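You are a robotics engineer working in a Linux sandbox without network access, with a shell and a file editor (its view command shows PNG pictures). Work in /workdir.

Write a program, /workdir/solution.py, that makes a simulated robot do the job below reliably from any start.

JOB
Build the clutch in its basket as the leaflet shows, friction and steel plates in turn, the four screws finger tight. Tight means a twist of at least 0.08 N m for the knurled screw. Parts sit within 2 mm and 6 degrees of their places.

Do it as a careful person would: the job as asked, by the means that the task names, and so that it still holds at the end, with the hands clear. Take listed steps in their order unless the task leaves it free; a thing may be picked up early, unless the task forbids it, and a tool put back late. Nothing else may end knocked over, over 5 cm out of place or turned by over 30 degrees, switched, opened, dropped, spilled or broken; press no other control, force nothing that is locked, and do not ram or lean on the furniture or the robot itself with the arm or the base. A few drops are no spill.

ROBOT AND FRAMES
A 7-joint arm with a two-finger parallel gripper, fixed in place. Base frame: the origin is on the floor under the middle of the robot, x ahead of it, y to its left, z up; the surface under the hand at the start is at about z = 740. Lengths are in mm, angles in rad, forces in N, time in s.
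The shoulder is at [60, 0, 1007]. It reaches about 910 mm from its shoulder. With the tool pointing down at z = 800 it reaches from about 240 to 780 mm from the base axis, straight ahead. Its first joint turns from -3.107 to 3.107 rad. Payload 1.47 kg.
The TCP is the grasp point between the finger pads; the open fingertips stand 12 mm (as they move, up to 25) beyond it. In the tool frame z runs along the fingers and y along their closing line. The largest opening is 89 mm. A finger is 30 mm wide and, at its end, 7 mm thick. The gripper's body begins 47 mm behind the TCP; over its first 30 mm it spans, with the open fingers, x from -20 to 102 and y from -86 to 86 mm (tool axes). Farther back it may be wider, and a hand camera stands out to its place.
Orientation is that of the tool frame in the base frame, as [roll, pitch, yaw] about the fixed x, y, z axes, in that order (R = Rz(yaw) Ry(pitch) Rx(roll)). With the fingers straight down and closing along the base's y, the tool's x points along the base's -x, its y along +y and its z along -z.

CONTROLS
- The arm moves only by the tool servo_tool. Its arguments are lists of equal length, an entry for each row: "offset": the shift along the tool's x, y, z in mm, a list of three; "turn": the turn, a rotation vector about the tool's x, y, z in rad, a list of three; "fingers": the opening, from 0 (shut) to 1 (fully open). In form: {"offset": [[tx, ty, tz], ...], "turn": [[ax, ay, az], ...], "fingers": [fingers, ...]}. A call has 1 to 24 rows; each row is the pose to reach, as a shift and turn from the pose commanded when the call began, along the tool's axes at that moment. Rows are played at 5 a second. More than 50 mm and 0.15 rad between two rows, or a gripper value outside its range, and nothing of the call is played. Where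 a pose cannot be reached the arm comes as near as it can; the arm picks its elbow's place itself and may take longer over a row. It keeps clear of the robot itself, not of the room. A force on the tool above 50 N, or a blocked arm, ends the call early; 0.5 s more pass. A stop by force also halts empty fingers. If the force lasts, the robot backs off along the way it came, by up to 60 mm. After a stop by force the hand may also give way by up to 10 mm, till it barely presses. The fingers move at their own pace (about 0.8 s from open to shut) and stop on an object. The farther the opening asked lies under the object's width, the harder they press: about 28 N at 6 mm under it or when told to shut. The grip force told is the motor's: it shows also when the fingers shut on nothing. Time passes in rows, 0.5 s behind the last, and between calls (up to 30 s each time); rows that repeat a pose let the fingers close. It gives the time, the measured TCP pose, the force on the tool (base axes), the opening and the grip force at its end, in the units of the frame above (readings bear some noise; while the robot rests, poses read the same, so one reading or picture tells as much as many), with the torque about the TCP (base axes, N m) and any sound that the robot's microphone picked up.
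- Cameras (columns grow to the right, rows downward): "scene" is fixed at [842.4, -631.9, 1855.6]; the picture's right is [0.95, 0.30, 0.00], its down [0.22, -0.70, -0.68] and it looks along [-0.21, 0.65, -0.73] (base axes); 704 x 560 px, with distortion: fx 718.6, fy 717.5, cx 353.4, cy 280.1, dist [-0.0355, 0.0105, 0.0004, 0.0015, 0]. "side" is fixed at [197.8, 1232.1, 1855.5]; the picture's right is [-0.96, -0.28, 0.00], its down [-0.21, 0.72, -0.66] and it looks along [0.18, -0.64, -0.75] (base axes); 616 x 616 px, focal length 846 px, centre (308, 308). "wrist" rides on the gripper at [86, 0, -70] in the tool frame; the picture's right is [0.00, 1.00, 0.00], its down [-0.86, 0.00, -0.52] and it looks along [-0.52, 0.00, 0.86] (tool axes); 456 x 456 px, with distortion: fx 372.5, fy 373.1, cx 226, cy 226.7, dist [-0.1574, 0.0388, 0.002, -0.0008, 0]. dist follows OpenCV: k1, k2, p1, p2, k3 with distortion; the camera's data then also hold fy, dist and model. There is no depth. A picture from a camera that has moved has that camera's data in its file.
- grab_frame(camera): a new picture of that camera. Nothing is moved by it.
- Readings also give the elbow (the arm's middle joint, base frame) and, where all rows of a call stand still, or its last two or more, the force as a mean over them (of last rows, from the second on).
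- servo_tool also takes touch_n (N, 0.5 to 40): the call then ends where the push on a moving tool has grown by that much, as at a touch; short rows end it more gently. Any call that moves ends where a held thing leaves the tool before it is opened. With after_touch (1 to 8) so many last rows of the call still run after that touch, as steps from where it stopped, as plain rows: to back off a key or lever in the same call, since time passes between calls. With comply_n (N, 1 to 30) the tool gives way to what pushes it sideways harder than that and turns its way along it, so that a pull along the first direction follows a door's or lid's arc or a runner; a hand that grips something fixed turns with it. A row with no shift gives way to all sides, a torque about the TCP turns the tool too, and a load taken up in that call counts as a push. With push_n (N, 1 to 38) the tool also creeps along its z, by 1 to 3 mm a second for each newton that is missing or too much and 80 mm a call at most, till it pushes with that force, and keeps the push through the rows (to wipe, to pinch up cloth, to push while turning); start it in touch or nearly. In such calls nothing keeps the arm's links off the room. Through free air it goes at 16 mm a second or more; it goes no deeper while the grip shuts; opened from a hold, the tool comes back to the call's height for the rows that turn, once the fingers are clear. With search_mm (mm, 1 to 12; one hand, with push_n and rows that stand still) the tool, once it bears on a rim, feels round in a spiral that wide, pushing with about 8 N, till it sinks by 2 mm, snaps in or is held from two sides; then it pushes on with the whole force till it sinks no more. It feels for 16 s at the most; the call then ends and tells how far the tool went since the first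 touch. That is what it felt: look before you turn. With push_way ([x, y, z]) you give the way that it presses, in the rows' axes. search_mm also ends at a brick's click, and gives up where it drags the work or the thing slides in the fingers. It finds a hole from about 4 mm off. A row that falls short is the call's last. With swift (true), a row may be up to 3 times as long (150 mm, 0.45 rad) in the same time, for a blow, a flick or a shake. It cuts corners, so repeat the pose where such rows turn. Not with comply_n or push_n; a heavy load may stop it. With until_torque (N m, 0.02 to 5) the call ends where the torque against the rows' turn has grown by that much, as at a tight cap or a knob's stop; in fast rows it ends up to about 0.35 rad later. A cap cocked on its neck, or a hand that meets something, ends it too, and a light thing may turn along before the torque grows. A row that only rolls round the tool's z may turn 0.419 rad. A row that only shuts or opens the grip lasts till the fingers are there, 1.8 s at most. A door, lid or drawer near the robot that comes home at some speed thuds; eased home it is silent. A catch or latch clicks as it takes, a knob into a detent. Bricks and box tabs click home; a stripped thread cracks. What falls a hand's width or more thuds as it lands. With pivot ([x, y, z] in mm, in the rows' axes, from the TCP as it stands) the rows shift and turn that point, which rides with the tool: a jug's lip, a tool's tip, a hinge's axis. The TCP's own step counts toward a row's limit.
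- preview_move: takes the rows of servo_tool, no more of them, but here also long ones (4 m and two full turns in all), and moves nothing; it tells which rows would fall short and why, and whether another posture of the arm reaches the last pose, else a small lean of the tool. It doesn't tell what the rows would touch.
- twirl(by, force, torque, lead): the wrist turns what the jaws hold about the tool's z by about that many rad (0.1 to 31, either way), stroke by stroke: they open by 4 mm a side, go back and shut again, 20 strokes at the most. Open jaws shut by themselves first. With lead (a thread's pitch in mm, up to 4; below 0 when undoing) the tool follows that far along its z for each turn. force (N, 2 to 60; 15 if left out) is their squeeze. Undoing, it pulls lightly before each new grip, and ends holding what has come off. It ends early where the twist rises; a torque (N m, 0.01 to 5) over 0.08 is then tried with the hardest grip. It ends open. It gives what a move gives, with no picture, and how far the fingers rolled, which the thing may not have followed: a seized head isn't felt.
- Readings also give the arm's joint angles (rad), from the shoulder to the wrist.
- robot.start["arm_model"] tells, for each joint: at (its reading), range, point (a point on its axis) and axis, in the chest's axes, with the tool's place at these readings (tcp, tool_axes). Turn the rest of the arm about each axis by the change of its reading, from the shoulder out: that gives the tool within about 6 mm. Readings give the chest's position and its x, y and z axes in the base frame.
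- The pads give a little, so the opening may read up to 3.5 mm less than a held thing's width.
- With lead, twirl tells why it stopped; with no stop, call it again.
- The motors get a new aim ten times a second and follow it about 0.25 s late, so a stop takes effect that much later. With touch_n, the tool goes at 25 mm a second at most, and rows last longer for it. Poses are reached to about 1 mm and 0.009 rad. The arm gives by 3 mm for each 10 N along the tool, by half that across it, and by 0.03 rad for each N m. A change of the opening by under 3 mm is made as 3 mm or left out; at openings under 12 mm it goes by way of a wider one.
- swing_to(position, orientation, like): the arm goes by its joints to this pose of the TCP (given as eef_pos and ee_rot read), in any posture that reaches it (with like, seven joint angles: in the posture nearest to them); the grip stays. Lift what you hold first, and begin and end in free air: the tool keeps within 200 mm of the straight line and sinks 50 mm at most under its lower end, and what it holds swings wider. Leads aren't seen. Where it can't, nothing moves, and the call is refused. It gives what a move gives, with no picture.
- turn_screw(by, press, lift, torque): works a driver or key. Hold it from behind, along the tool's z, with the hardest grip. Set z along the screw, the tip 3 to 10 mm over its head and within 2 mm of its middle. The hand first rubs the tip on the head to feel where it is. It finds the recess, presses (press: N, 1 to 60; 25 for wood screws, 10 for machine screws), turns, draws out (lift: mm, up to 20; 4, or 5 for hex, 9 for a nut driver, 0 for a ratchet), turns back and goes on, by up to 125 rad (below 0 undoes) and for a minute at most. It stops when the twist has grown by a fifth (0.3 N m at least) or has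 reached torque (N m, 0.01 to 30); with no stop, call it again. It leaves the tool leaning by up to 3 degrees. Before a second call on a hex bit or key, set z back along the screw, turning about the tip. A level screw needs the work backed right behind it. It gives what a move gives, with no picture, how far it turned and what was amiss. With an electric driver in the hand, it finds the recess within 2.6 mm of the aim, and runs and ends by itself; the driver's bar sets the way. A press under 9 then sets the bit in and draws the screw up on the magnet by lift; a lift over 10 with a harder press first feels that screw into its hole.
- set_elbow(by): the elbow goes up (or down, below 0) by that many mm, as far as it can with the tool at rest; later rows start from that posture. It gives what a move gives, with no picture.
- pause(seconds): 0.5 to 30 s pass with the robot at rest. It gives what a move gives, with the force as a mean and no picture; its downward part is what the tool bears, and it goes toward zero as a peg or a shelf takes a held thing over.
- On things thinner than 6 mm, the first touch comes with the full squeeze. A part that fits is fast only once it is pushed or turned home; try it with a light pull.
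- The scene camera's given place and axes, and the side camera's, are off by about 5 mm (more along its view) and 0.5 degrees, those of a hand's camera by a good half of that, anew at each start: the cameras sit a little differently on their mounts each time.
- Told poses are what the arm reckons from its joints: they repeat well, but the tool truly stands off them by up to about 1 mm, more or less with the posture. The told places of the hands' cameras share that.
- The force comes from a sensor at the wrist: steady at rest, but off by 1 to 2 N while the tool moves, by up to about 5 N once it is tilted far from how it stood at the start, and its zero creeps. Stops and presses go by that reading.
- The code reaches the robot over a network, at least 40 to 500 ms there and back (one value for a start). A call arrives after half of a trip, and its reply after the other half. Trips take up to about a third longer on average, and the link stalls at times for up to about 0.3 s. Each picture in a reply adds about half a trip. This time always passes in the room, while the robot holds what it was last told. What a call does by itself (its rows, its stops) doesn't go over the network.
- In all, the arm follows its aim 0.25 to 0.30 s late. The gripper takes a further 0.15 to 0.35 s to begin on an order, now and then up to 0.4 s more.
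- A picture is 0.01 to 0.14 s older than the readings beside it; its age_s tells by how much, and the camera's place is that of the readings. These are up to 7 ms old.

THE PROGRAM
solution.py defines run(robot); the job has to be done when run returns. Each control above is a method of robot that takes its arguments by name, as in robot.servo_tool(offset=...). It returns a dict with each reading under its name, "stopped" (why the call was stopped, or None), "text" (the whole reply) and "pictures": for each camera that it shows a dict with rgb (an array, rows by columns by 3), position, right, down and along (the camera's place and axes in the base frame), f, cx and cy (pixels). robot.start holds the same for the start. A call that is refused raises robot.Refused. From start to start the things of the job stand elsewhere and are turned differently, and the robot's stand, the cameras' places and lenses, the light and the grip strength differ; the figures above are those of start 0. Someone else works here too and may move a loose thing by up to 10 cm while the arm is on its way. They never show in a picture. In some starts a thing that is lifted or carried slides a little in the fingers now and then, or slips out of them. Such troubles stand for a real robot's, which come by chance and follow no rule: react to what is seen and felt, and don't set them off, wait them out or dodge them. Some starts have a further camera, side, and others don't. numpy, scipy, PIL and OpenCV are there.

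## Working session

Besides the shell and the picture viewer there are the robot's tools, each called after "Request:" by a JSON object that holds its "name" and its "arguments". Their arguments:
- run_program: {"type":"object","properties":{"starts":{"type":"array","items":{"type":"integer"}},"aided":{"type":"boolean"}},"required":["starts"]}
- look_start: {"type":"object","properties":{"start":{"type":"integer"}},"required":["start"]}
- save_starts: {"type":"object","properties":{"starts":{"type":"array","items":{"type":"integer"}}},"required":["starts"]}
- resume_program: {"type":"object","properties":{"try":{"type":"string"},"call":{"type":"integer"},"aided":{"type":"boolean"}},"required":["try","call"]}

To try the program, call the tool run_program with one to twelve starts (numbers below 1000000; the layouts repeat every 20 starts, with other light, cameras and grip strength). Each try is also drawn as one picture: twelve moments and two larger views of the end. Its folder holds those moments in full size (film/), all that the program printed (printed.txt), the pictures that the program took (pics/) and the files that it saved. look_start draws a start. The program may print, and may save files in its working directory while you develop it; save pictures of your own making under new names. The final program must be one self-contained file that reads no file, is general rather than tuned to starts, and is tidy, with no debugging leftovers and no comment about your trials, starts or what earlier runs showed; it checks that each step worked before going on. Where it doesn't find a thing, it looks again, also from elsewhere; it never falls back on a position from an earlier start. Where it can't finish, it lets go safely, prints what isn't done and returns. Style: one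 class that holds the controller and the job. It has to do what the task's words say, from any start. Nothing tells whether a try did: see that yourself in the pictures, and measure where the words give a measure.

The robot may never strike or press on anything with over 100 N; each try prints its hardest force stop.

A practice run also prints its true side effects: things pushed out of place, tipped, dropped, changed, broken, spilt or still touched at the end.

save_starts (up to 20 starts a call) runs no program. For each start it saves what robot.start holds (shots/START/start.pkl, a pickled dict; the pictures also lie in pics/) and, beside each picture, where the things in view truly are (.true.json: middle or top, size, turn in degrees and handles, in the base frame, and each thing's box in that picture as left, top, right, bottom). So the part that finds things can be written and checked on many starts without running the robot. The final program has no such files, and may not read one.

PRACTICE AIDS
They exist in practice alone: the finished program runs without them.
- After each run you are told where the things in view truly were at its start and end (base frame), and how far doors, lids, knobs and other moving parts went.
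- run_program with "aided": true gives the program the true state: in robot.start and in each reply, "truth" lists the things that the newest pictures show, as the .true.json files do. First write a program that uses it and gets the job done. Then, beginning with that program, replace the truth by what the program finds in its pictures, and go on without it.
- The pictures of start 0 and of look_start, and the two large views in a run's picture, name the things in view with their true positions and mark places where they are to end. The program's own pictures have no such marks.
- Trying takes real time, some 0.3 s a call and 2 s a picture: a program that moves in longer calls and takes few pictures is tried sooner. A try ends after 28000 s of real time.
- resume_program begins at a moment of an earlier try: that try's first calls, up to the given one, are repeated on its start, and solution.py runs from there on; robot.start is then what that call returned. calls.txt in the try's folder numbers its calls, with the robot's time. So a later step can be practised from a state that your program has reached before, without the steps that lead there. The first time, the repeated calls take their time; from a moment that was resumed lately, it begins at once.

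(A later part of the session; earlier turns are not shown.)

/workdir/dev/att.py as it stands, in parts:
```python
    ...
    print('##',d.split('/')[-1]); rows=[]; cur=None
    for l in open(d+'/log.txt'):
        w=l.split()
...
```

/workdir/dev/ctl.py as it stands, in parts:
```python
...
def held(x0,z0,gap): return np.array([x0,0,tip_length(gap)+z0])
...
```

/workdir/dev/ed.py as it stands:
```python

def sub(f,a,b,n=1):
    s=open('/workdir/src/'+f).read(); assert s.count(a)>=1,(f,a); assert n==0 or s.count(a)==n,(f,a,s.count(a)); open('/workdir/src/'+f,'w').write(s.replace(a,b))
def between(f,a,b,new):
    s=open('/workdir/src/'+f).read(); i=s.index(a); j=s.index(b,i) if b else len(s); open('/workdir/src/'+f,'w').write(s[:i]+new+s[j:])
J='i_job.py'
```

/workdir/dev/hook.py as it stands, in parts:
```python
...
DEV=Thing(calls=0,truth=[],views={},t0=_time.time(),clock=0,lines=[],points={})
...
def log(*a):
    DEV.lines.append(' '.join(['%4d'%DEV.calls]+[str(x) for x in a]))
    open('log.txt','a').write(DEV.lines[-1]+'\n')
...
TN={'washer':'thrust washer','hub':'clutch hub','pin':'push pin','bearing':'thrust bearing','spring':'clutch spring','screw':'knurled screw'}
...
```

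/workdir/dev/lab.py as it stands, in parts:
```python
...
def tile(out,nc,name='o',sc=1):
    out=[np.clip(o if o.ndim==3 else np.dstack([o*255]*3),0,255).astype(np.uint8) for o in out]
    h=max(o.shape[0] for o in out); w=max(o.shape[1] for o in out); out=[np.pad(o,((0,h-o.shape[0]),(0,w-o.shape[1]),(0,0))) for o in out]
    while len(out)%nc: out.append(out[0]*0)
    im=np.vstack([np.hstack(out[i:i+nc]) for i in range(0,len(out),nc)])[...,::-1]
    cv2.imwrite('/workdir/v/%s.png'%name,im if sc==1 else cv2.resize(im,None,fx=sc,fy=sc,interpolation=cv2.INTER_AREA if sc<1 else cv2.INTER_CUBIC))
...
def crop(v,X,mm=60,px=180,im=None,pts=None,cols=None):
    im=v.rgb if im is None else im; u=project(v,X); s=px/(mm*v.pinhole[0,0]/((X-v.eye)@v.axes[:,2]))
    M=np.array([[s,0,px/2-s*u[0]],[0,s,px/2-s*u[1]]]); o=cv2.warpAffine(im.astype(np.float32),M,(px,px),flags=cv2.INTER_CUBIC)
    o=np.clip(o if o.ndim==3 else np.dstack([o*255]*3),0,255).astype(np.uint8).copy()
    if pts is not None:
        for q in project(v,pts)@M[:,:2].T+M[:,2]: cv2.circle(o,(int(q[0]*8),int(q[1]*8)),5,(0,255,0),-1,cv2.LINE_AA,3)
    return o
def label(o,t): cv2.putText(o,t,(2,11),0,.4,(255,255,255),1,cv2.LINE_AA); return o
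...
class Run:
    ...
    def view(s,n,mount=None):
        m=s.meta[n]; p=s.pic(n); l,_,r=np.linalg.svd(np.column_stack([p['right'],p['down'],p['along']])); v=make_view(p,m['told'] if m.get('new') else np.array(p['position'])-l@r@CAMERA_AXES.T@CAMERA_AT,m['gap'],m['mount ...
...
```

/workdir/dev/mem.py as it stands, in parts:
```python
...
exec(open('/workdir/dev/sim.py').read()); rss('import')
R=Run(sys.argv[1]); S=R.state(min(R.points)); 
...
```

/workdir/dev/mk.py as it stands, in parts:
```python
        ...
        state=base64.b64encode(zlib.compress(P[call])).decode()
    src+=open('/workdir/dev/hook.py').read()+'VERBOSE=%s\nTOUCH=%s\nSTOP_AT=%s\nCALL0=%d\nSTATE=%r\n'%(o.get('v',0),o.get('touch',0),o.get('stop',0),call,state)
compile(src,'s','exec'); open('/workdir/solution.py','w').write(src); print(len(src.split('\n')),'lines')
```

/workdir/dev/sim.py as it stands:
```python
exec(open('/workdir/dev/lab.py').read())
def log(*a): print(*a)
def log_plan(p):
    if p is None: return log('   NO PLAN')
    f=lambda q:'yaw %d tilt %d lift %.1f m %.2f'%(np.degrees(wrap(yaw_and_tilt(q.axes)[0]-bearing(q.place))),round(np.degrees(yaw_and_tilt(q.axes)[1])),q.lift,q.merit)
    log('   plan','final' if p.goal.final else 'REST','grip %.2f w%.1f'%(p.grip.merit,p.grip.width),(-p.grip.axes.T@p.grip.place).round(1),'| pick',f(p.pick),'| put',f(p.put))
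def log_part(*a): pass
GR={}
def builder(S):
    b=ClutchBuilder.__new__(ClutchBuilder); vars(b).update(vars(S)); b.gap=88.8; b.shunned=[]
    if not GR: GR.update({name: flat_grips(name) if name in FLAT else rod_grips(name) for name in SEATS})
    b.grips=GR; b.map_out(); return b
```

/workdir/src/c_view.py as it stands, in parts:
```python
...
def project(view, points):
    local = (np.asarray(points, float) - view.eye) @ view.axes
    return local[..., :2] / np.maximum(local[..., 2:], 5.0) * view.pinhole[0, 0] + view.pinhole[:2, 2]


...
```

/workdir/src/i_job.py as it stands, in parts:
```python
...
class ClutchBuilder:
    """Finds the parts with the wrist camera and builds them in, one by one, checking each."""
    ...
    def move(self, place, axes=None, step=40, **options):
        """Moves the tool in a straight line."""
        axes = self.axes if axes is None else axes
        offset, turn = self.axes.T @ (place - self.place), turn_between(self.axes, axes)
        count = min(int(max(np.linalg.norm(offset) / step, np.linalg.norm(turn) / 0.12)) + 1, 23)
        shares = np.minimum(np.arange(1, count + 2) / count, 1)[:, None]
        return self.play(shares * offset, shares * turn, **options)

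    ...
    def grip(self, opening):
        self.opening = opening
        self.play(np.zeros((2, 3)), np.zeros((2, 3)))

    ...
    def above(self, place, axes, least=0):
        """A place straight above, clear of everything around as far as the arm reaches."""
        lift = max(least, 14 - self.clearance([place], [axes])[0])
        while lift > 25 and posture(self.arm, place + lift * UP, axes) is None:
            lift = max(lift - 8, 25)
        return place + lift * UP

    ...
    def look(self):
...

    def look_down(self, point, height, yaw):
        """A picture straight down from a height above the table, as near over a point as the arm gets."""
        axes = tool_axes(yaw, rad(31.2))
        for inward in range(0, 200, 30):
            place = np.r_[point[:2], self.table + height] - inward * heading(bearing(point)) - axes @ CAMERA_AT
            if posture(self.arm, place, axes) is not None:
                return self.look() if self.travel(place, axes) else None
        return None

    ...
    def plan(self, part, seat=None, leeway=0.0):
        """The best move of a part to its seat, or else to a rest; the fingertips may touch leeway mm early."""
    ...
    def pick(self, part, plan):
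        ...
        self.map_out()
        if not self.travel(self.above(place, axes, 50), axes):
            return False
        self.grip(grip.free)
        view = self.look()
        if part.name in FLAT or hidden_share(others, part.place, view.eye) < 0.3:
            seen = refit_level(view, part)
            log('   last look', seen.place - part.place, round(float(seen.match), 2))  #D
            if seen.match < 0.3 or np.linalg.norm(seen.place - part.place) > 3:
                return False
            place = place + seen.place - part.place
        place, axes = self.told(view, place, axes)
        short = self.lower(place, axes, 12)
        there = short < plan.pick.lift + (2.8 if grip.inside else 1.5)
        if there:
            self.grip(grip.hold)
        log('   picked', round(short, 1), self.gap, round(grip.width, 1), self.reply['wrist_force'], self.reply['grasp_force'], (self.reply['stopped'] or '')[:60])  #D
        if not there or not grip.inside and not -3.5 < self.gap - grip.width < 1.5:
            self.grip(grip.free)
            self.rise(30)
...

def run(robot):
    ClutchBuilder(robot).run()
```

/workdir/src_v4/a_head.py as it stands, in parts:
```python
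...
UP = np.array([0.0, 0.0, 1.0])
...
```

View /workdir/v/o.png

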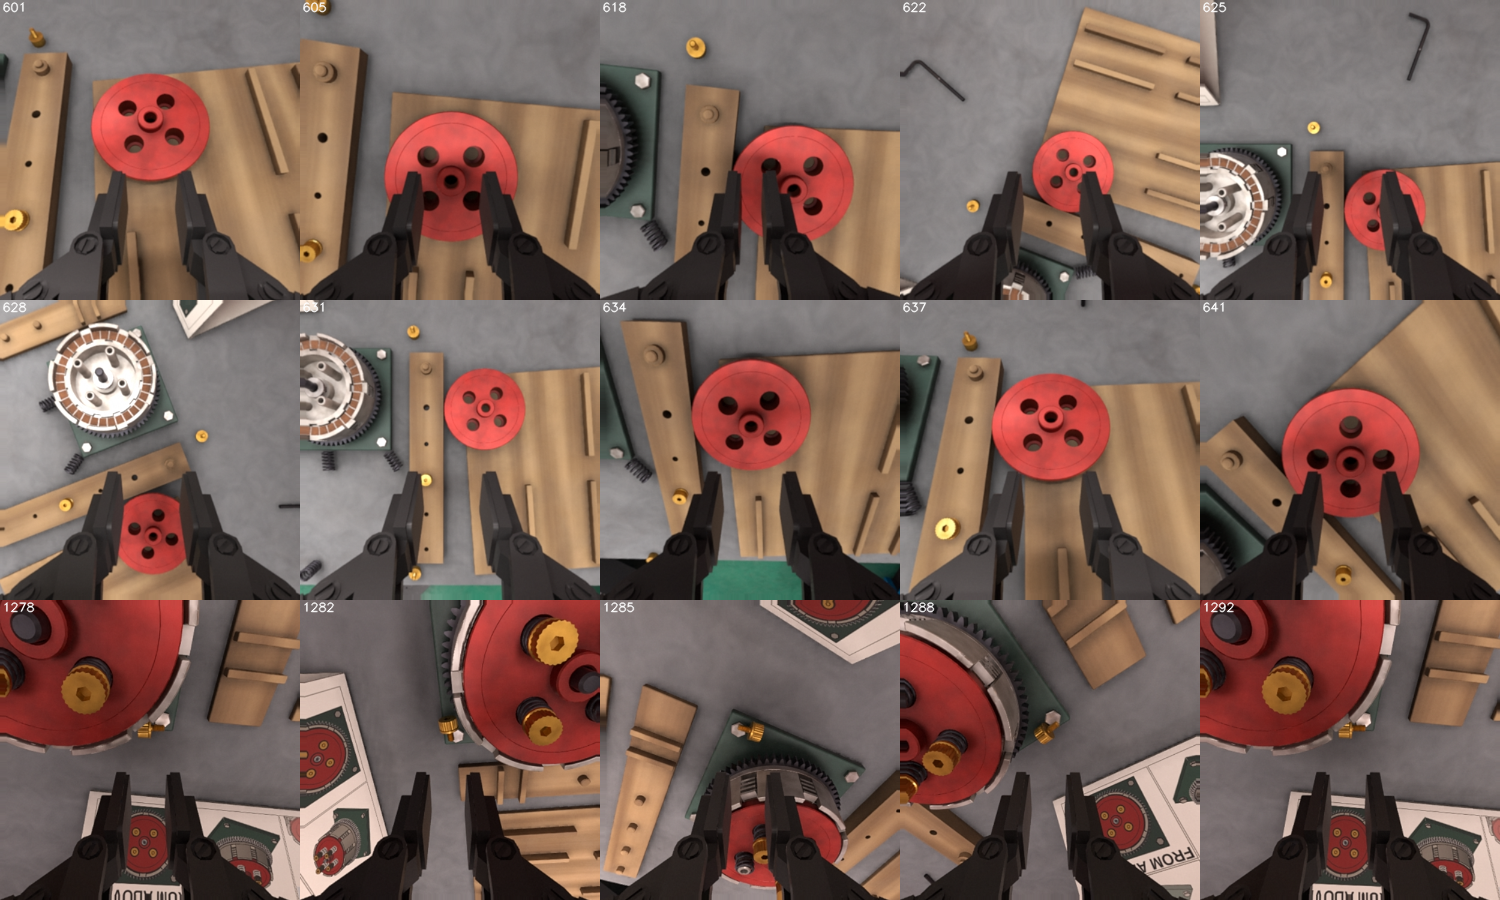

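```bash
cd /workdir && cat > /tmp/e.py <<'EOF'
exec(open('dev/ed.py').read())
sub(J,'''            if seen.match < 0.3 or np.linalg.norm(seen.place - part.place) > 3:
                return False
            place = place + seen.place - part.place
''','''            if seen.match > 0.3 and np.linalg.norm(seen.place - part.place) < 3:
                place = place + seen.place - part.place
            elif part.failures < 3:
                return False
''')
s=open('dev/hook.py').read()
s=s.replace("def run(robot):\n","""def inject():
    _pick=ClutchBuilder.pick; todo=DROP.split(',')
    def pick(s,part,plan):
        ok=_pick(s,part,plan); key=part.name[:2]
        if ok and key in todo:
            todo.remove(key); g=np.random.default_rng(int(abs(s.basket.place[0]*100))+len(s.built)+SEED)
            way=(s.basket.place-part.place)*[1,1,0]; p=s.place+way*g.uniform()**1.5+g.uniform(0,25)*UP+np.r_[g.normal(size=2)*10,0]
            for share in (0.33,0.66,1): p[2]=max(p[2],s.above(np.r_[(s.place+(p-s.place)*share)[:2],p[2]],s.axes)[2])
            s.move(np.r_[s.place[:2],p[2]]); s.move(p); s.held.stops.append(s.place+s.axes@s.held.place)
            log('   DROP',part.name,s.held.stops[0]); s.grip(plan.grip.free); s.move(s.place+20*UP); s.grip(plan.grip.hold); v=s.look()
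            log('   landed',[(t['centre'],t['tilt']) for t in DEV.truth if t['name']==TN.get(part.name,part.name) and np.linalg.norm((t['centre']-s.held.stops[0])[:2])<100])
        return ok
    ClutchBuilder.pick=pick
def run(robot):
    if DROP: inject()
""")
open('dev/hook.py','w').write(s)
s=open('dev/mk.py').read()
s=s.replace("+'VERBOSE=%s","+'DROP=%r\\nSEED=%s\\n'%(o.get('drop',''),o.get('seed',0))+'VERBOSE=%s")
open('dev/mk.py','w').write(s)
EOF
python3 /tmp/e.py && grep -n "failures" src/i_job.py && python3 dev/mk.py drop=wa,hu,fr,st,be,pr stop=12
```

```text
391:        part.failures = getattr(rough, "failures", 0)
415:                        key=lambda part: (getattr(part, "failures", 0), -part.match))
496:            elif part.failures < 3:
644:            part.failures += 1
650:                    if part.failures > 1:
656:                part.failures = -1
1982 lines
```

Request:
{"name": "run_program", "arguments": {"starts": [60,61,63,64,66,67], "aided": true}}

```text
start 60: the program ran to its end; ended at 991 s after 685 calls; force stops 0; side effects: none; picture: runs/037_start60/film.png
truly, at the start (base frame, mm): thrust washer middle [503.0, 457.0, 758.0], turned -45.0 degrees; clutch hub middle [473.0, 243.0, 761.0], turned -142.0 degrees; friction plate middle [184.0, 523.0, 757.0], turned -25.0 degrees; steel plate middle [694.0, 108.0, 757.0], turned -46.0 degrees; friction plate middle [283.0, 416.0, 757.0], turned -21.0 degrees; steel plate middle [795.0, 2.0, 757.0], turned -39.0 degrees; friction plate middle [299.0, 629.0, 757.0], turned -17.0 degrees; steel plate middle [908.0, 110.0, 757.0], turned -32.0 degrees; friction plate middle [397.0, 521.0, 757.0], turned -13.0 degrees; push pin middle [726.0, 386.0,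 763.0], turned -107.0 degrees; thrust bearing middle [719.0, 317.0, 769.0], turned -45.0 degrees; pressure plate middle [807.0, 216.0, 761.0], turned -41.0 degrees; clutch spring middle [449.0, 345.0, 755.0], turned 54.0 degrees; clutch spring middle [562.0, 434.0, 765.0], turned 96.0 degrees; clutch spring middle [520.0, 292.0, 751.0], turned 139.0 degrees; clutch spring middle [360.0, 268.0, 755.0], turned 86.0 degrees
truly, at the end (base frame, mm): thrust washer middle [587.0, 360.0, 786.0], turned 48.0 degrees; clutch hub middle [483.0, 235.0, 769.0], turned -136.0 degrees; friction plate middle [184.0, 523.0, 757.0], turned -25.0 degrees; steel plate middle [694.0, 108.0, 757.0], turned -46.0 degrees; friction plate middle [283.0, 416.0, 757.0], turned -21.0 degrees; steel plate middle [795.0, 2.0, 757.0], turned -39.0 degrees; friction plate middle [299.0, 629.0, 757.0], turned -17.0 degrees; steel plate middle [908.0, 110.0, 757.0], turned -32.0 degrees; friction plate middle [397.0, 521.0, 757.0], turned -13.0 degrees; push pin middle [726.0, 386.0, 763.0], turned -107.0 degrees; thrust bearing middle [719.0, 317.0, 769.0], turned -45.0 degrees; pressure plate middle [807.0, 216.0, 761.0], turned -41.0 degrees; clutch spring middle [449.0, 345.0, 755.0], turned 54.0 degrees; clutch spring middle [562.0, 434.0, 765.0], turned 96.0 degrees; clutch spring middle [540.0, 278.0, 748.0], turned 121.0 degrees; clutch spring middle [360.0, 268.0, 755.0], turned 86.0 degrees
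Not finished: no hub was found. Not built in: hub, friction plate, steel plate, friction plate, steel plate, friction plate, steel plate, friction plate, pin, bearing, pressure plate, spring, spring, spring, spring, screw, screw, screw, screw. Screws not tight: 4.
calls 685 clock 991.1 real 1273 built 1 surveys 8

start 61: the program ran to its end; ended at 525 s after 339 calls; force stops 0; side effects: none; picture: runs/037_start61/film.png
truly, at the start (base frame, mm): thrust washer middle [467.0, 351.0, 758.0], turned -45.0 degrees; clutch hub middle [428.0, 120.0, 761.0], turned -54.0 degrees; friction plate middle [147.0, 394.0, 757.0], turned -22.0 degrees; steel plate middle [604.0, -19.0, 757.0], turned -45.0 degrees; friction plate middle [250.0, 290.0, 757.0], turned -18.0 degrees; steel plate middle [707.0, -121.0, 757.0], turned -38.0 degrees; friction plate middle [257.0, 504.0, 757.0], turned -14.0 degrees; steel plate middle [817.0, -10.0, 757.0], turned -31.0 degrees; friction plate middle [361.0, 401.0, 757.0], turned -10.0 degrees; push pin middle [554.0, -113.0, 763.0], turned -59.0 degrees; thrust bearing middle [662.0, 188.0, 769.0], turned -46.0 degrees; pressure plate middle [713.0, 92.0, 761.0], turned -40.0 degrees; clutch spring middle [412.0, 243.0, 755.0], turned 151.0 degrees; clutch spring middle [345.0, 168.0, 749.0], turned 39.0 degrees; clutch spring middle [564.0, 175.0, 765.0], turned -99.0 degrees; clutch spring middle [650.0, 366.0, 755.0], turned 142.0 degrees
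truly, at the end (base frame, mm): thrust washer middle [396.0, 349.0, 753.0], turned 90.0 degrees; clutch hub middle [428.0, 120.0, 761.0], turned -54.0 degrees; friction plate middle [147.0, 394.0, 757.0], turned -22.0 degrees; steel plate middle [604.0, -19.0, 757.0], turned -45.0 degrees; friction plate middle [250.0, 290.0, 757.0], turned -18.0 degrees; steel plate middle [707.0, -121.0, 757.0], turned -38.0 degrees; friction plate middle [257.0, 504.0, 757.0], turned -14.0 degrees; steel plate middle [817.0, -10.0, 757.0], turned -31.0 degrees; friction plate middle [355.0, 406.0, 757.0], turned -13.0 degrees; push pin middle [554.0, -113.0, 763.0], turned -59.0 degrees; thrust bearing middle [662.0, 188.0, 769.0], turned -46.0 degrees; pressure plate middle [713.0, 92.0, 761.0], turned -40.0 degrees; clutch spring middle [412.0, 243.0, 755.0], turned 151.0 degrees; clutch spring middle [345.0, 168.0, 749.0], turned 39.0 degrees; clutch spring middle [564.0, 175.0, 765.0], turned -99.0 degrees; clutch spring middle [650.0, 366.0, 755.0], turned 142.0 degrees
Not finished: no washer was found. Not built in: washer, hub, friction plate, steel plate, friction plate, steel plate, friction plate, steel plate, friction plate, pin, bearing, pressure plate, spring, spring, spring, spring, screw, screw, screw, screw. Screws not tight: 4.
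calls 339 clock 525.4 real 678 built 0 surveys 1

start 63: the program ran to its end; ended at 1487 s after 891 calls; force stops 0; side effects: none; picture: runs/037_start63/film.png
truly, at the start (base frame, mm): thrust washer middle [503.0, 458.0, 758.0], turned -45.0 degrees; clutch hub middle [463.0, 222.0, 761.0], turned -171.0 degrees; friction plate middle [196.0, 507.0, 757.0], turned -22.0 degrees; steel plate middle [666.0, 32.0, 757.0], turned -40.0 degrees; friction plate middle [301.0, 406.0, 757.0], turned -18.0 degrees; steel plate middle [777.0, -63.0, 757.0], turned -33.0 degrees; friction plate middle [305.0, 619.0, 757.0], turned -14.0 degrees; steel plate middle [878.0, 56.0, 757.0], turned -26.0 degrees; friction plate middle [410.0, 518.0, 757.0], turned -10.0 degrees; push pin middle [726.0, 415.0, 763.0], turned 92.0 degrees; thrust bearing middle [794.0, 373.0, 769.0], turned -46.0 degrees; pressure plate middle [767.0, 151.0, 761.0], turned -35.0 degrees; clutch spring middle [468.0, 328.0, 749.0], turned -87.0 degrees; clutch spring middle [664.0, 429.0, 755.0], turned -159.0 degrees; clutch spring middle [390.0, 312.0, 763.0], turned -12.0 degrees; clutch spring middle [512.0, 415.0, 753.0], turned -150.0 degrees
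truly, at the end (base frame, mm): thrust washer middle [587.0, 361.0, 786.0], turned -19.0 degrees; clutch hub middle [517.0, 297.0, 799.0], turned 166.0 degrees; friction plate middle [196.0, 507.0, 757.0], turned -22.0 degrees; steel plate middle [666.0, 32.0, 757.0], turned -40.0 degrees; friction plate middle [301.0, 406.0, 757.0], turned -18.0 degrees; steel plate middle [777.0, -63.0, 757.0], turned -33.0 degrees; friction plate middle [305.0, 619.0, 757.0], turned -14.0 degrees; steel plate middle [878.0, 56.0, 757.0], turned -26.0 degrees; friction plate middle [410.0, 518.0, 757.0], turned -10.0 degrees; push pin middle [726.0, 415.0, 763.0], turned 92.0 degrees; thrust bearing middle [794.0, 373.0, 769.0], turned -46.0 degrees; pressure plate middle [767.0, 151.0, 761.0], turned -35.0 degrees; clutch spring middle [468.0, 328.0, 749.0], turned -87.0 degrees; clutch spring middle [664.0, 429.0, 755.0], turned -159.0 degrees; clutch spring middle [388.0, 308.0, 763.0], turned -13.0 degrees; clutch spring middle [511.0, 413.0, 753.0], turned -144.0 degrees
Not finished: no hub was found. Not built in: hub, friction plate, steel plate, friction plate, steel plate, friction plate, steel plate, friction plate, pin, bearing, pressure plate, spring, spring, spring, spring, screw, screw, screw, screw. Screws not tight: 4.
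calls 890 clock 1486.4 real 1707 built 1 surveys 9

start 64: the program ran to its end; ended at 1816 s after 958 calls; force stops 0; side effects: none; picture: runs/037_start64/film.png
truly, at the start (base frame, mm): thrust washer middle [467.0, 493.0, 758.0], turned -45.0 degrees; clutch hub middle [441.0, 284.0, 761.0], turned 46.0 degrees; friction plate middle [148.0, 545.0, 757.0], turned -22.0 degrees; steel plate middle [610.0, 122.0, 757.0], turned -44.0 degrees; friction plate middle [252.0, 443.0, 757.0], turned -18.0 degrees; steel plate middle [716.0, 21.0, 757.0], turned -37.0 degrees; friction plate middle [258.0, 656.0, 757.0], turned -14.0 degrees; steel plate middle [824.0, 134.0, 757.0], turned -30.0 degrees; friction plate middle [362.0, 554.0, 757.0], turned -10.0 degrees; push pin middle [793.0, 386.0, 763.0], turned 154.0 degrees; thrust bearing middle [674.0, 349.0, 769.0], turned -46.0 degrees; pressure plate middle [718.0, 235.0, 761.0], turned -39.0 degrees; clutch spring middle [503.0, 81.0, 755.0], turned 81.0 degrees; clutch spring middle [449.0, 418.0, 755.0], turned -61.0 degrees; clutch spring middle [381.0, 377.0, 763.0], turned 152.0 degrees; clutch spring middle [681.0, 431.0, 755.0], turned -62.0 degrees
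truly, at the end (base frame, mm): 
Not finished: no friction plate was found. Not built in: friction plate, steel plate, friction plate, steel plate, friction plate, steel plate, friction plate, pin, bearing, pressure plate, spring, spring, spring, spring, screw, screw, screw, screw. Screws not tight: 4.
calls 958 clock 1815.5 real 2073 built 2 surveys 4

start 66: the program ran to its end; ended at 1648 s after 1073 calls; force stops 0; side effects: none; picture: runs/037_start66/film.png
truly, at the start (base frame, mm): thrust washer middle [364.0, 517.0, 758.0], turned -47.0 degrees; clutch hub middle [296.0, 280.0, 761.0], turned -27.0 degrees; friction plate middle [41.0, 588.0, 757.0], turned -17.0 degrees; steel plate middle [490.0, 148.0, 757.0], turned -49.0 degrees; friction plate middle [154.0, 496.0, 757.0], turned -13.0 degrees; steel plate middle [586.0, 38.0, 757.0], turned -42.0 degrees; friction plate middle [140.0, 709.0, 757.0], turned -9.0 degrees; steel plate middle [704.0, 140.0, 757.0], turned -35.0 degrees; friction plate middle [253.0, 617.0, 757.0], turned -5.0 degrees; push pin middle [706.0, 324.0, 763.0], turned 102.0 degrees; thrust bearing middle [547.0, 364.0, 769.0], turned -44.0 degrees; pressure plate middle [608.0, 251.0, 761.0], turned -44.0 degrees; clutch spring middle [352.0, 384.0, 755.0], turned 158.0 degrees; clutch spring middle [327.0, 462.0, 763.0], turned -79.0 degrees; clutch spring middle [194.0, 346.0, 763.0], turned -46.0 degrees; clutch spring middle [508.0, 525.0, 755.0], turned -100.0 degrees
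truly, at the end (base frame, mm): thrust washer middle [446.0, 431.0, 787.0], turned 121.0 degrees; clutch hub middle [445.0, 432.0, 810.0], turned -44.0 degrees; friction plate middle [122.0, 581.0, 757.0], turned -2.0 degrees; steel plate middle [445.0, 433.0, 811.0], turned 137.0 degrees; friction plate middle [445.0, 431.0, 795.0], turned 180.0 degrees; steel plate middle [481.0, 345.0, 792.0], turned -32.0 degrees; friction plate middle [140.0, 709.0, 757.0], turned -9.0 degrees; steel plate middle [444.0, 433.0, 813.0], turned 44.0 degrees; friction plate middle [253.0, 616.0, 757.0], turned -5.0 degrees; push pin middle [706.0, 324.0, 763.0], turned 102.0 degrees; thrust bearing middle [547.0, 364.0, 769.0], turned -44.0 degrees; pressure plate middle [608.0, 251.0, 761.0], turned -44.0 degrees; clutch spring middle [352.0, 384.0, 755.0], turned 158.0 degrees; clutch spring middle [325.0, 461.0, 763.0], turned -79.0 degrees; clutch spring middle [193.0, 346.0, 763.0], turned -46.0 degrees; clutch spring middle [508.0, 525.0, 755.0], turned -100.0 degrees
Not finished: no steel plate was found. Not built in: steel plate, friction plate, steel plate, friction plate, steel plate, friction plate, pin, bearing, pressure plate, spring, spring, spring, spring, screw, screw, screw, screw. Screws not tight: 4.
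calls 1073 clock 1647.6 real 2145 built 3 surveys 7

start 67: the program ran to its end; ended at 2381 s after 1522 calls; force stops 0; side effects: none; picture: runs/037_start67/film.png
truly, at the start (base frame, mm): thrust washer middle [538.0, 351.0, 758.0], turned -45.0 degrees; clutch hub middle [485.0, 146.0, 761.0], turned -41.0 degrees; friction plate middle [232.0, 417.0, 757.0], turned -26.0 degrees; steel plate middle [672.0, -28.0, 757.0], turned -45.0 degrees; friction plate middle [329.0, 308.0, 757.0], turned -22.0 degrees; steel plate middle [776.0, -131.0, 757.0], turned -38.0 degrees; friction plate middle [349.0, 521.0, 757.0], turned -18.0 degrees; steel plate middle [886.0, -21.0, 757.0], turned -31.0 degrees; friction plate middle [446.0, 412.0, 757.0], turned -14.0 degrees; push pin middle [646.0, 156.0, 763.0], turned -69.0 degrees; thrust bearing middle [741.0, 192.0, 769.0], turned -45.0 degrees; pressure plate middle [783.0, 83.0, 761.0], turned -40.0 degrees; clutch spring middle [513.0, 243.0, 755.0], turned 144.0 degrees; clutch spring middle [439.0, 70.0, 755.0], turned 26.0 degrees; clutch spring middle [696.0, 279.0, 765.0], turned -29.0 degrees; clutch spring middle [390.0, 137.0, 749.0], turned -24.0 degrees
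truly, at the end (base frame, mm): thrust washer middle [623.0, 255.0, 786.0], turned 14.0 degrees; clutch hub middle [622.0, 255.0, 809.0], turned -45.0 degrees; friction plate middle [622.0, 255.0, 794.0], turned -90.0 degrees; steel plate middle [622.0, 255.0, 806.0], turned 165.0 degrees; friction plate middle [622.0, 255.0, 798.0], turned -135.0 degrees; steel plate middle [622.0, 255.0, 801.0], turned -45.0 degrees; friction plate middle [622.0, 255.0, 803.0], turned -135.0 degrees; steel plate middle [622.0, 255.0, 796.0], turned 45.0 degrees; friction plate middle [623.0, 254.0, 808.0], turned -90.0 degrees; push pin middle [622.0, 254.0, 812.0], turned -50.0 degrees; thrust bearing middle [596.0, 264.0, 804.0], turned 180.0 degrees; pressure plate middle [787.0, 90.0, 761.0], turned -40.0 degrees; clutch spring middle [513.0, 243.0, 755.0], turned 144.0 degrees; clutch spring middle [439.0, 70.0, 755.0], turned 26.0 degrees; clutch spring middle [696.0, 279.0, 765.0], turned -29.0 degrees; clutch spring middle [390.0, 137.0, 749.0], turned -24.0 degrees
Not finished: no bearing was found. Not built in: bearing, pressure plate, spring, spring, spring, spring, screw, screw, screw, screw. Screws not tight: 4.
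calls 1522 clock 2380.5 real 2788 built 10 surveys 1
```

```bash
cd /workdir && for d in runs/037_*; do echo "# $d"; grep -h "DROP\|landed\|look inside\|NO PLAN\|inspect\|NOT SEATED" $d/log.txt | sed 's/array//g' | cut -c1-110 | awk '{k=$2 $3} k==p&&c++>0{next} k!=p{c=0} {p=k; print}' | head -32; done; cat > /tmp/g.py <<'EOF'
exec(open('/workdir/dev/sim.py').read())
out=[]
for d in sorted(glob.glob('runs/037_*')):
    R=Run(d[5:])
    for l in open(d+'/log.txt'):
        if 'landed' in l:
            n=int(l.split()[0]); ns=[k for k in sorted(R.meta) if k>n and R.meta[k]['who'][0]=='look_down'][:4]
            T=eval(l[l.index('['):]); 
            if not T: continue
            X=np.array(max(T,key=lambda t:t[1])[0]); v=min((R.view(k) for k in ns),key=lambda v:np.linalg.norm(project(v,X)-[250,170]))
            out.append(label(crop(v,X,200,200),'%s:%d t%d'%(d[-2:],n,max(t[1] for t in T))))
tile(out,7)
EOF
python3 /tmp/g.py
```

```text
# runs/037_start60
 170    DROP washer [508.4  448.32 785.62]
 175    landed [([514.0, 444.0, 758.0], 0)]
 240    inspect [ 0.37 -0.16 -0.05] 0.77 0.81
 261    DROP hub [507.45 285.75 826.29]
 266    landed [([483.0, 235.0, 769.0], 9)]
 291 look inside []
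 354 look inside []
# runs/037_start61
 174    DROP washer [504.51 289.51 832.68]
 179    landed []
# runs/037_start63
 301    DROP washer [492.25 451.01 790.9 ]
 306    landed [([492.0, 451.0, 758.0], 0)]
 443    inspect [-0.22  0.55  0.13] 0.76 0.83
 466    DROP hub [514.14 298.05 826.41]
 471    landed [([517.0, 297.0, 799.0], 63)]
 496 look inside []
 559 look inside []
# runs/037_start64
 174    DROP washer [522.28 438.8  833.38]
 179    landed []
 204 look inside [(([560.23, 428.9 , 785.7 ]), 0.8873384887489424)]
 211    NO PLAN
 273    inspect [-0.42  0.29 -0.17] 0.81 0.77
 294    DROP hub [439.2  304.27 790.06]
 299    landed []
 389    inspect [0.27 0.23 0.07] 0.77 0.8
 410    DROP friction plate [468.02 433.04 843.28]
 415    landed [([467.0, 430.0, 789.0], 39)]
 450 look inside [(([251.81, 442.32, 755.45]), 0.7748050373488331), (([361.3, 553.5, 755.1]), 0.74034412114300
 491    NOT SEATED [-0.24 -0.12  1.06] 0.16 0.41
 525    NOT SEATED [-0.19 -0.13  0.71] 0.14 0.37
 552 look inside [(([361.3, 553.5, 755.1]), 0.7403441211430029), (([257.31, 656.08, 754.77]), 0.73374582923966
 613 look inside [(([257.31, 656.08, 754.77]), 0.7337458292396646), (([430.61, 477.01, 755.54]), 0.54360747036
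 653    NOT SEATED [-0.03  0.07  2.74] 0.49 0.4
 682    NOT SEATED [-0.05  0.02  2.73] 0.46 0.39
 709 look inside [(([430.61, 477.01, 755.54]), 0.5436074703663757)]
 736 look inside []
# runs/037_start66
 171    DROP washer [394.85 470.43 834.2 ]
 176    landed [([346.0, 502.0, 756.0], 160)]
 294    inspect [ 0.33  0.09 -0.34] 0.74 0.8
 317    DROP hub [295.58 293.42 780.82]
 322    landed [([295.0, 294.0, 761.0], 0)]
 376    inspect [0.46 0.05 0.11] 0.75 0.9
 401    DROP friction plate [117.34 568.6  795.82]
 406    landed [([112.0, 567.0, 759.0], 2), ([154.0, 496.0, 757.0], 0)]
 473    inspect [-0.15 -0.26  0.37] 0.5 0.32
 494    DROP steel plate [472.69 357.89 844.7 ]
 499    landed [([469.0, 355.0, 795.0], 39)]
 537 look inside [(([490.55, 147.08, 756.45]), 0.699419769761917), (([704.09, 139.15, 756.37]), 0.669220685374
 576    NOT SEATED [ 0.14  0.   -0.14] 0.2 0.93
 609    NOT SEATED [-0.15 -0.2   1.24] 0.2 0.94
 636 look inside [(([704.09, 139.15, 756.37]), 0.6692206853749769)]
 674    NOT SEATED [-0.28 -0.12 -0.08] 0.21 0.94
 713    NOT SEATED [-0.18  0.06  0.79] 0.18 0.95
 740 look inside []
 803 look inside []
# runs/037_start67
 186    DROP washer [584.61 293.64 834.28]
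 191    landed [([602.0, 277.0, 786.0], 180)]
 216 look inside [(([602.68, 276.84, 785.37]), 0.8476922083668106)]
 222    NO PLAN
 280    inspect [ 0.23 -0.05  0.33] 0.83 0.76
 303    DROP hub [627.46 234.13 826.83]
 308    landed [([622.0, 255.0, 809.0], 0)]
 333 look inside [(([622.76, 254.21, 788.73]), 0.7338398537590911)]
 345    inspect [0.1  0.05 0.29] 0.73 0.93
 366    DROP friction plate [343.79 365.31 797.01]
 371    landed [([344.0, 366.0, 760.0], 0), ([329.0, 308.0, 757.0], 0)]
 442    inspect [ 0.01 -0.07  0.08] 0.55 0.33
 471    DROP steel plate [745.73 -31.12 785.4 ]
 476    landed [([672.0, -28.0, 757.0], 0), ([746.0, -31.0, 755.0], 8)]
 549    inspect [-0.55  0.3   0.1 ] 0.45 1.0
 590    inspect [ 0.05  0.08 -0.09] 0.6 0.48
1024    inspect [0.08 0.31 0.07] 0.45 1.0
1062    inspect [ 0.07  0.47 -0.25] 0.61 0.78
1107    inspect [-0.16  0.47  0.06] 0.48 1.0
1150    inspect [ 0.31 -0.13 -0.21] 0.67 0.87
1192    inspect [-0.11 -0.19 -1.22] 0.68 1.0
1215    DROP bearing [616.52 258.64 851.99]
1220    landed [([596.0, 264.0, 804.0], 90)]
1245 look inside [(([622.62, 253.7 , 802.19]), 0.518749911705291)]
1251    NO PLAN
1257    NO PLAN
1284 look inside [(([622.57, 253.67, 802.28]), 0.5172034962323758)]
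1312 look inside [(([622.7 , 253.69, 802.16]), 0.5286749815090401)]
1318    NO PLAN
1324    NO PLAN
1355 look inside [(([622.62, 253.72, 802.27]), 0.5228300487502782)]
1382 look inside [(([622.57, 253.71, 802.29]), 0.5236319206844124)]
```

View /workdir/v/o.png

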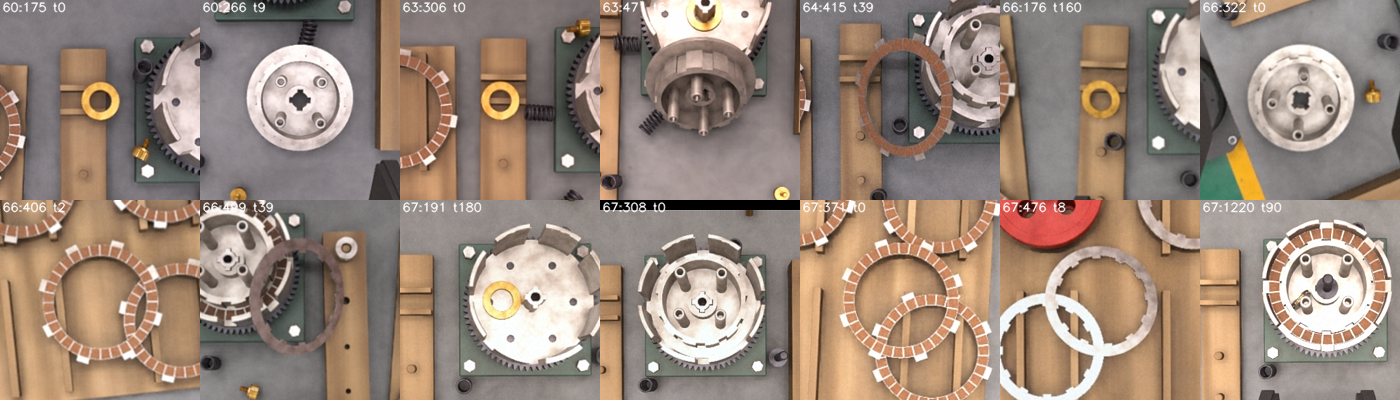

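```bash
cd /workdir && awk '$1>=179 && $1<=270' runs/037_start61/log.txt | grep -v lumps | cut -c1-150 | head -14; echo; awk '$1>=590 && $1<=1024' runs/037_start67/log.txt | grep -v "lumps\|reg \|==" | cut -c1-135 | head -36
```

```text
 179    landed []
 182    hold [ 2.59  2.79 -7.03] [ 0.6 -2.4  1.9] 0.19 29.6
 182    LOST at [504.51 289.51 832.68]
 183 look about [504.51 289.51 832.68]
 195   flat [('hub', 0.63), ('frict', 0.73), ('frict', 0.72), ('frict', 0.69), ('frict', 0.68), ('steel', 0.77), ('steel', 0.75), ('steel', 0.73), ('b
 195 == washer 0 clock 320 real 446
 203 look about [396.05 348.9  751.4 ]
 216   flat [('hub', 0.63), ('frict', 0.73), ('frict', 0.72), ('frict', 0.69), ('frict', 0.68), ('steel', 0.77), ('steel', 0.75), ('steel', 0.73), ('b
 224 look about [393.66 350.47 745.58]
 237   flat [('hub', 0.63), ('frict', 0.73), ('frict', 0.72), ('frict', 0.69), ('frict', 0.68), ('steel', 0.77), ('steel', 0.75), ('steel', 0.73), ('b
 244 look about [397.97 347.35 756.05]
 257   flat [('hub', 0.63), ('frict', 0.73), ('frict', 0.72), ('frict', 0.69), ('frict', 0.68), ('steel', 0.77), ('steel', 0.75), ('steel', 0.73), ('b
 264 look about [398.24 347.31 757.94]

 590    inspect [ 0.05  0.08 -0.09] 0.6 0.48
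 590    seat friction plate [622.8 254.2 799.1] [0. 0. 1.] 0.6 | true-est [-0.8  0.8 -0.1] tilt 0
 596 fit steel plate [672.5 -28.1 756.8] [0. 0. 1.] 0.8 | true-est [-0.5  0.1  0.2] tilt 0
 596    plan final grip -2.13 w73.2 [-12.7   0.   17.6] | pick yaw 157 tilt 24 lift 0.0 m 0.79 | put yaw 8 tilt 24 lift 15.1 m 0.54
 601    last look [ 0.61 -0.53  0.02] 0.82
 606    picked 0.1 79.6 73.2 [-0.2, 1.4, 1.8] 0.2 
 613    hold [1.09 0.11 6.93] [-0.7 -2.3 -1. ] 0.23 80.3
 613    held steel plate [626.8 256.2 834.5] [0.02 0.03 1.  ] 0.23 | true-est [ -4.8  -1.2 -38.5] tilt 0
 613    LOST at [669.1 -27.2 777.3]
 626 look about [669.1 -27.2 777.3]
 638   flat [('frict', 0.65), ('frict', 0.65), ('beari', 0.93), ('press', 0.91), ('steel', 0.53), ('steel', 0.71)] 
 644 fit steel plate [674.4 -25.2 756.7] [0. 0. 1.] 0.81 | true-est [-0.4  1.2  0.3] tilt 0
 644    plan final grip -2.13 w73.2 [-12.7   0.   17.6] | pick yaw 156 tilt 24 lift 0.0 m 0.79 | put yaw 38 tilt 24 lift 15.1 m 0.52
 648    last look [ 0.26 -0.41  0.02] 0.83
 655    picked 0.6 80.9 73.2 [-0.2, 0.9, 1.9] 0.0 
 661    hold [2.36 0.26 1.14] [-0.1 -0.9 -0. ] 0.17 81.2
 661    LOST at [669.9 -24.6 777.7]
 675 look about [669.9 -24.6 777.7]
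 687   flat [('frict', 0.65), ('frict', 0.65), ('beari', 0.93), ('press', 0.91), ('steel', 0.53), ('steel', 0.69)] 
 693 fit steel plate [673.9 -26.6 757. ] [0. 0. 1.] 0.81 | true-est [0.1 0.6 0. ] tilt 0
 693    plan final grip -1.93 w73.2 [-11.6   0.   14. ] | pick yaw -23 tilt 48 lift 0.5 m 0.83 | put yaw 8 tilt 48 lift 18.5 m 0.40
 699    last look [-0.21  0.97  0.01] 0.83
 707    picked 0.4 80.3 73.2 [-1.9, -1.4, -2.6] 0.0 
 712    hold [-3.28 -0.56 -2.64] [-1.2 -2.  -2.1] 0.21 80.9
 712    LOST at [670.9 -24.5 774.2]
 726 look about [670.9 -24.5 774.2]
 738   flat [('frict', 0.65), ('frict', 0.65), ('beari', 0.93), ('press', 0.91), ('steel', 0.53), ('steel', 0.71)] 
 744 fit steel plate [672.8 -25.6 756.8] [0. 0. 1.] 0.8 | true-est [0.2 0.6 0.2] tilt 0
 744    plan final grip -1.93 w73.2 [-11.6   0.   14. ] | pick yaw -21 tilt 48 lift 1.2 m 0.81 | put yaw 38 tilt 48 lift 18.5 m 0.38
 750    last look [-0.12  1.14  0.01] 0.81
 755    picked 0.4 80.3 73.2 [-1.6, -1.7, -2.6] 0.1 
 762    hold [0.14 0.44 0.45] [ 2.4 -2.4  2.6] 0.18 80.9
 762    LOST at [670.5 -22.7 774.1]
 774 look about [670.5 -22.7 774.1]
 786   flat [('frict', 0.65), ('frict', 0.65), ('beari', 0.93), ('press', 0.91), ('steel', 0.53), ('steel', 0.72)] 
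 792 fit steel plate [676.2 -18.6 756.8] [-0.  0.  1.] 0.82 | true-est [-0.2  0.6  0.2] tilt 0
```

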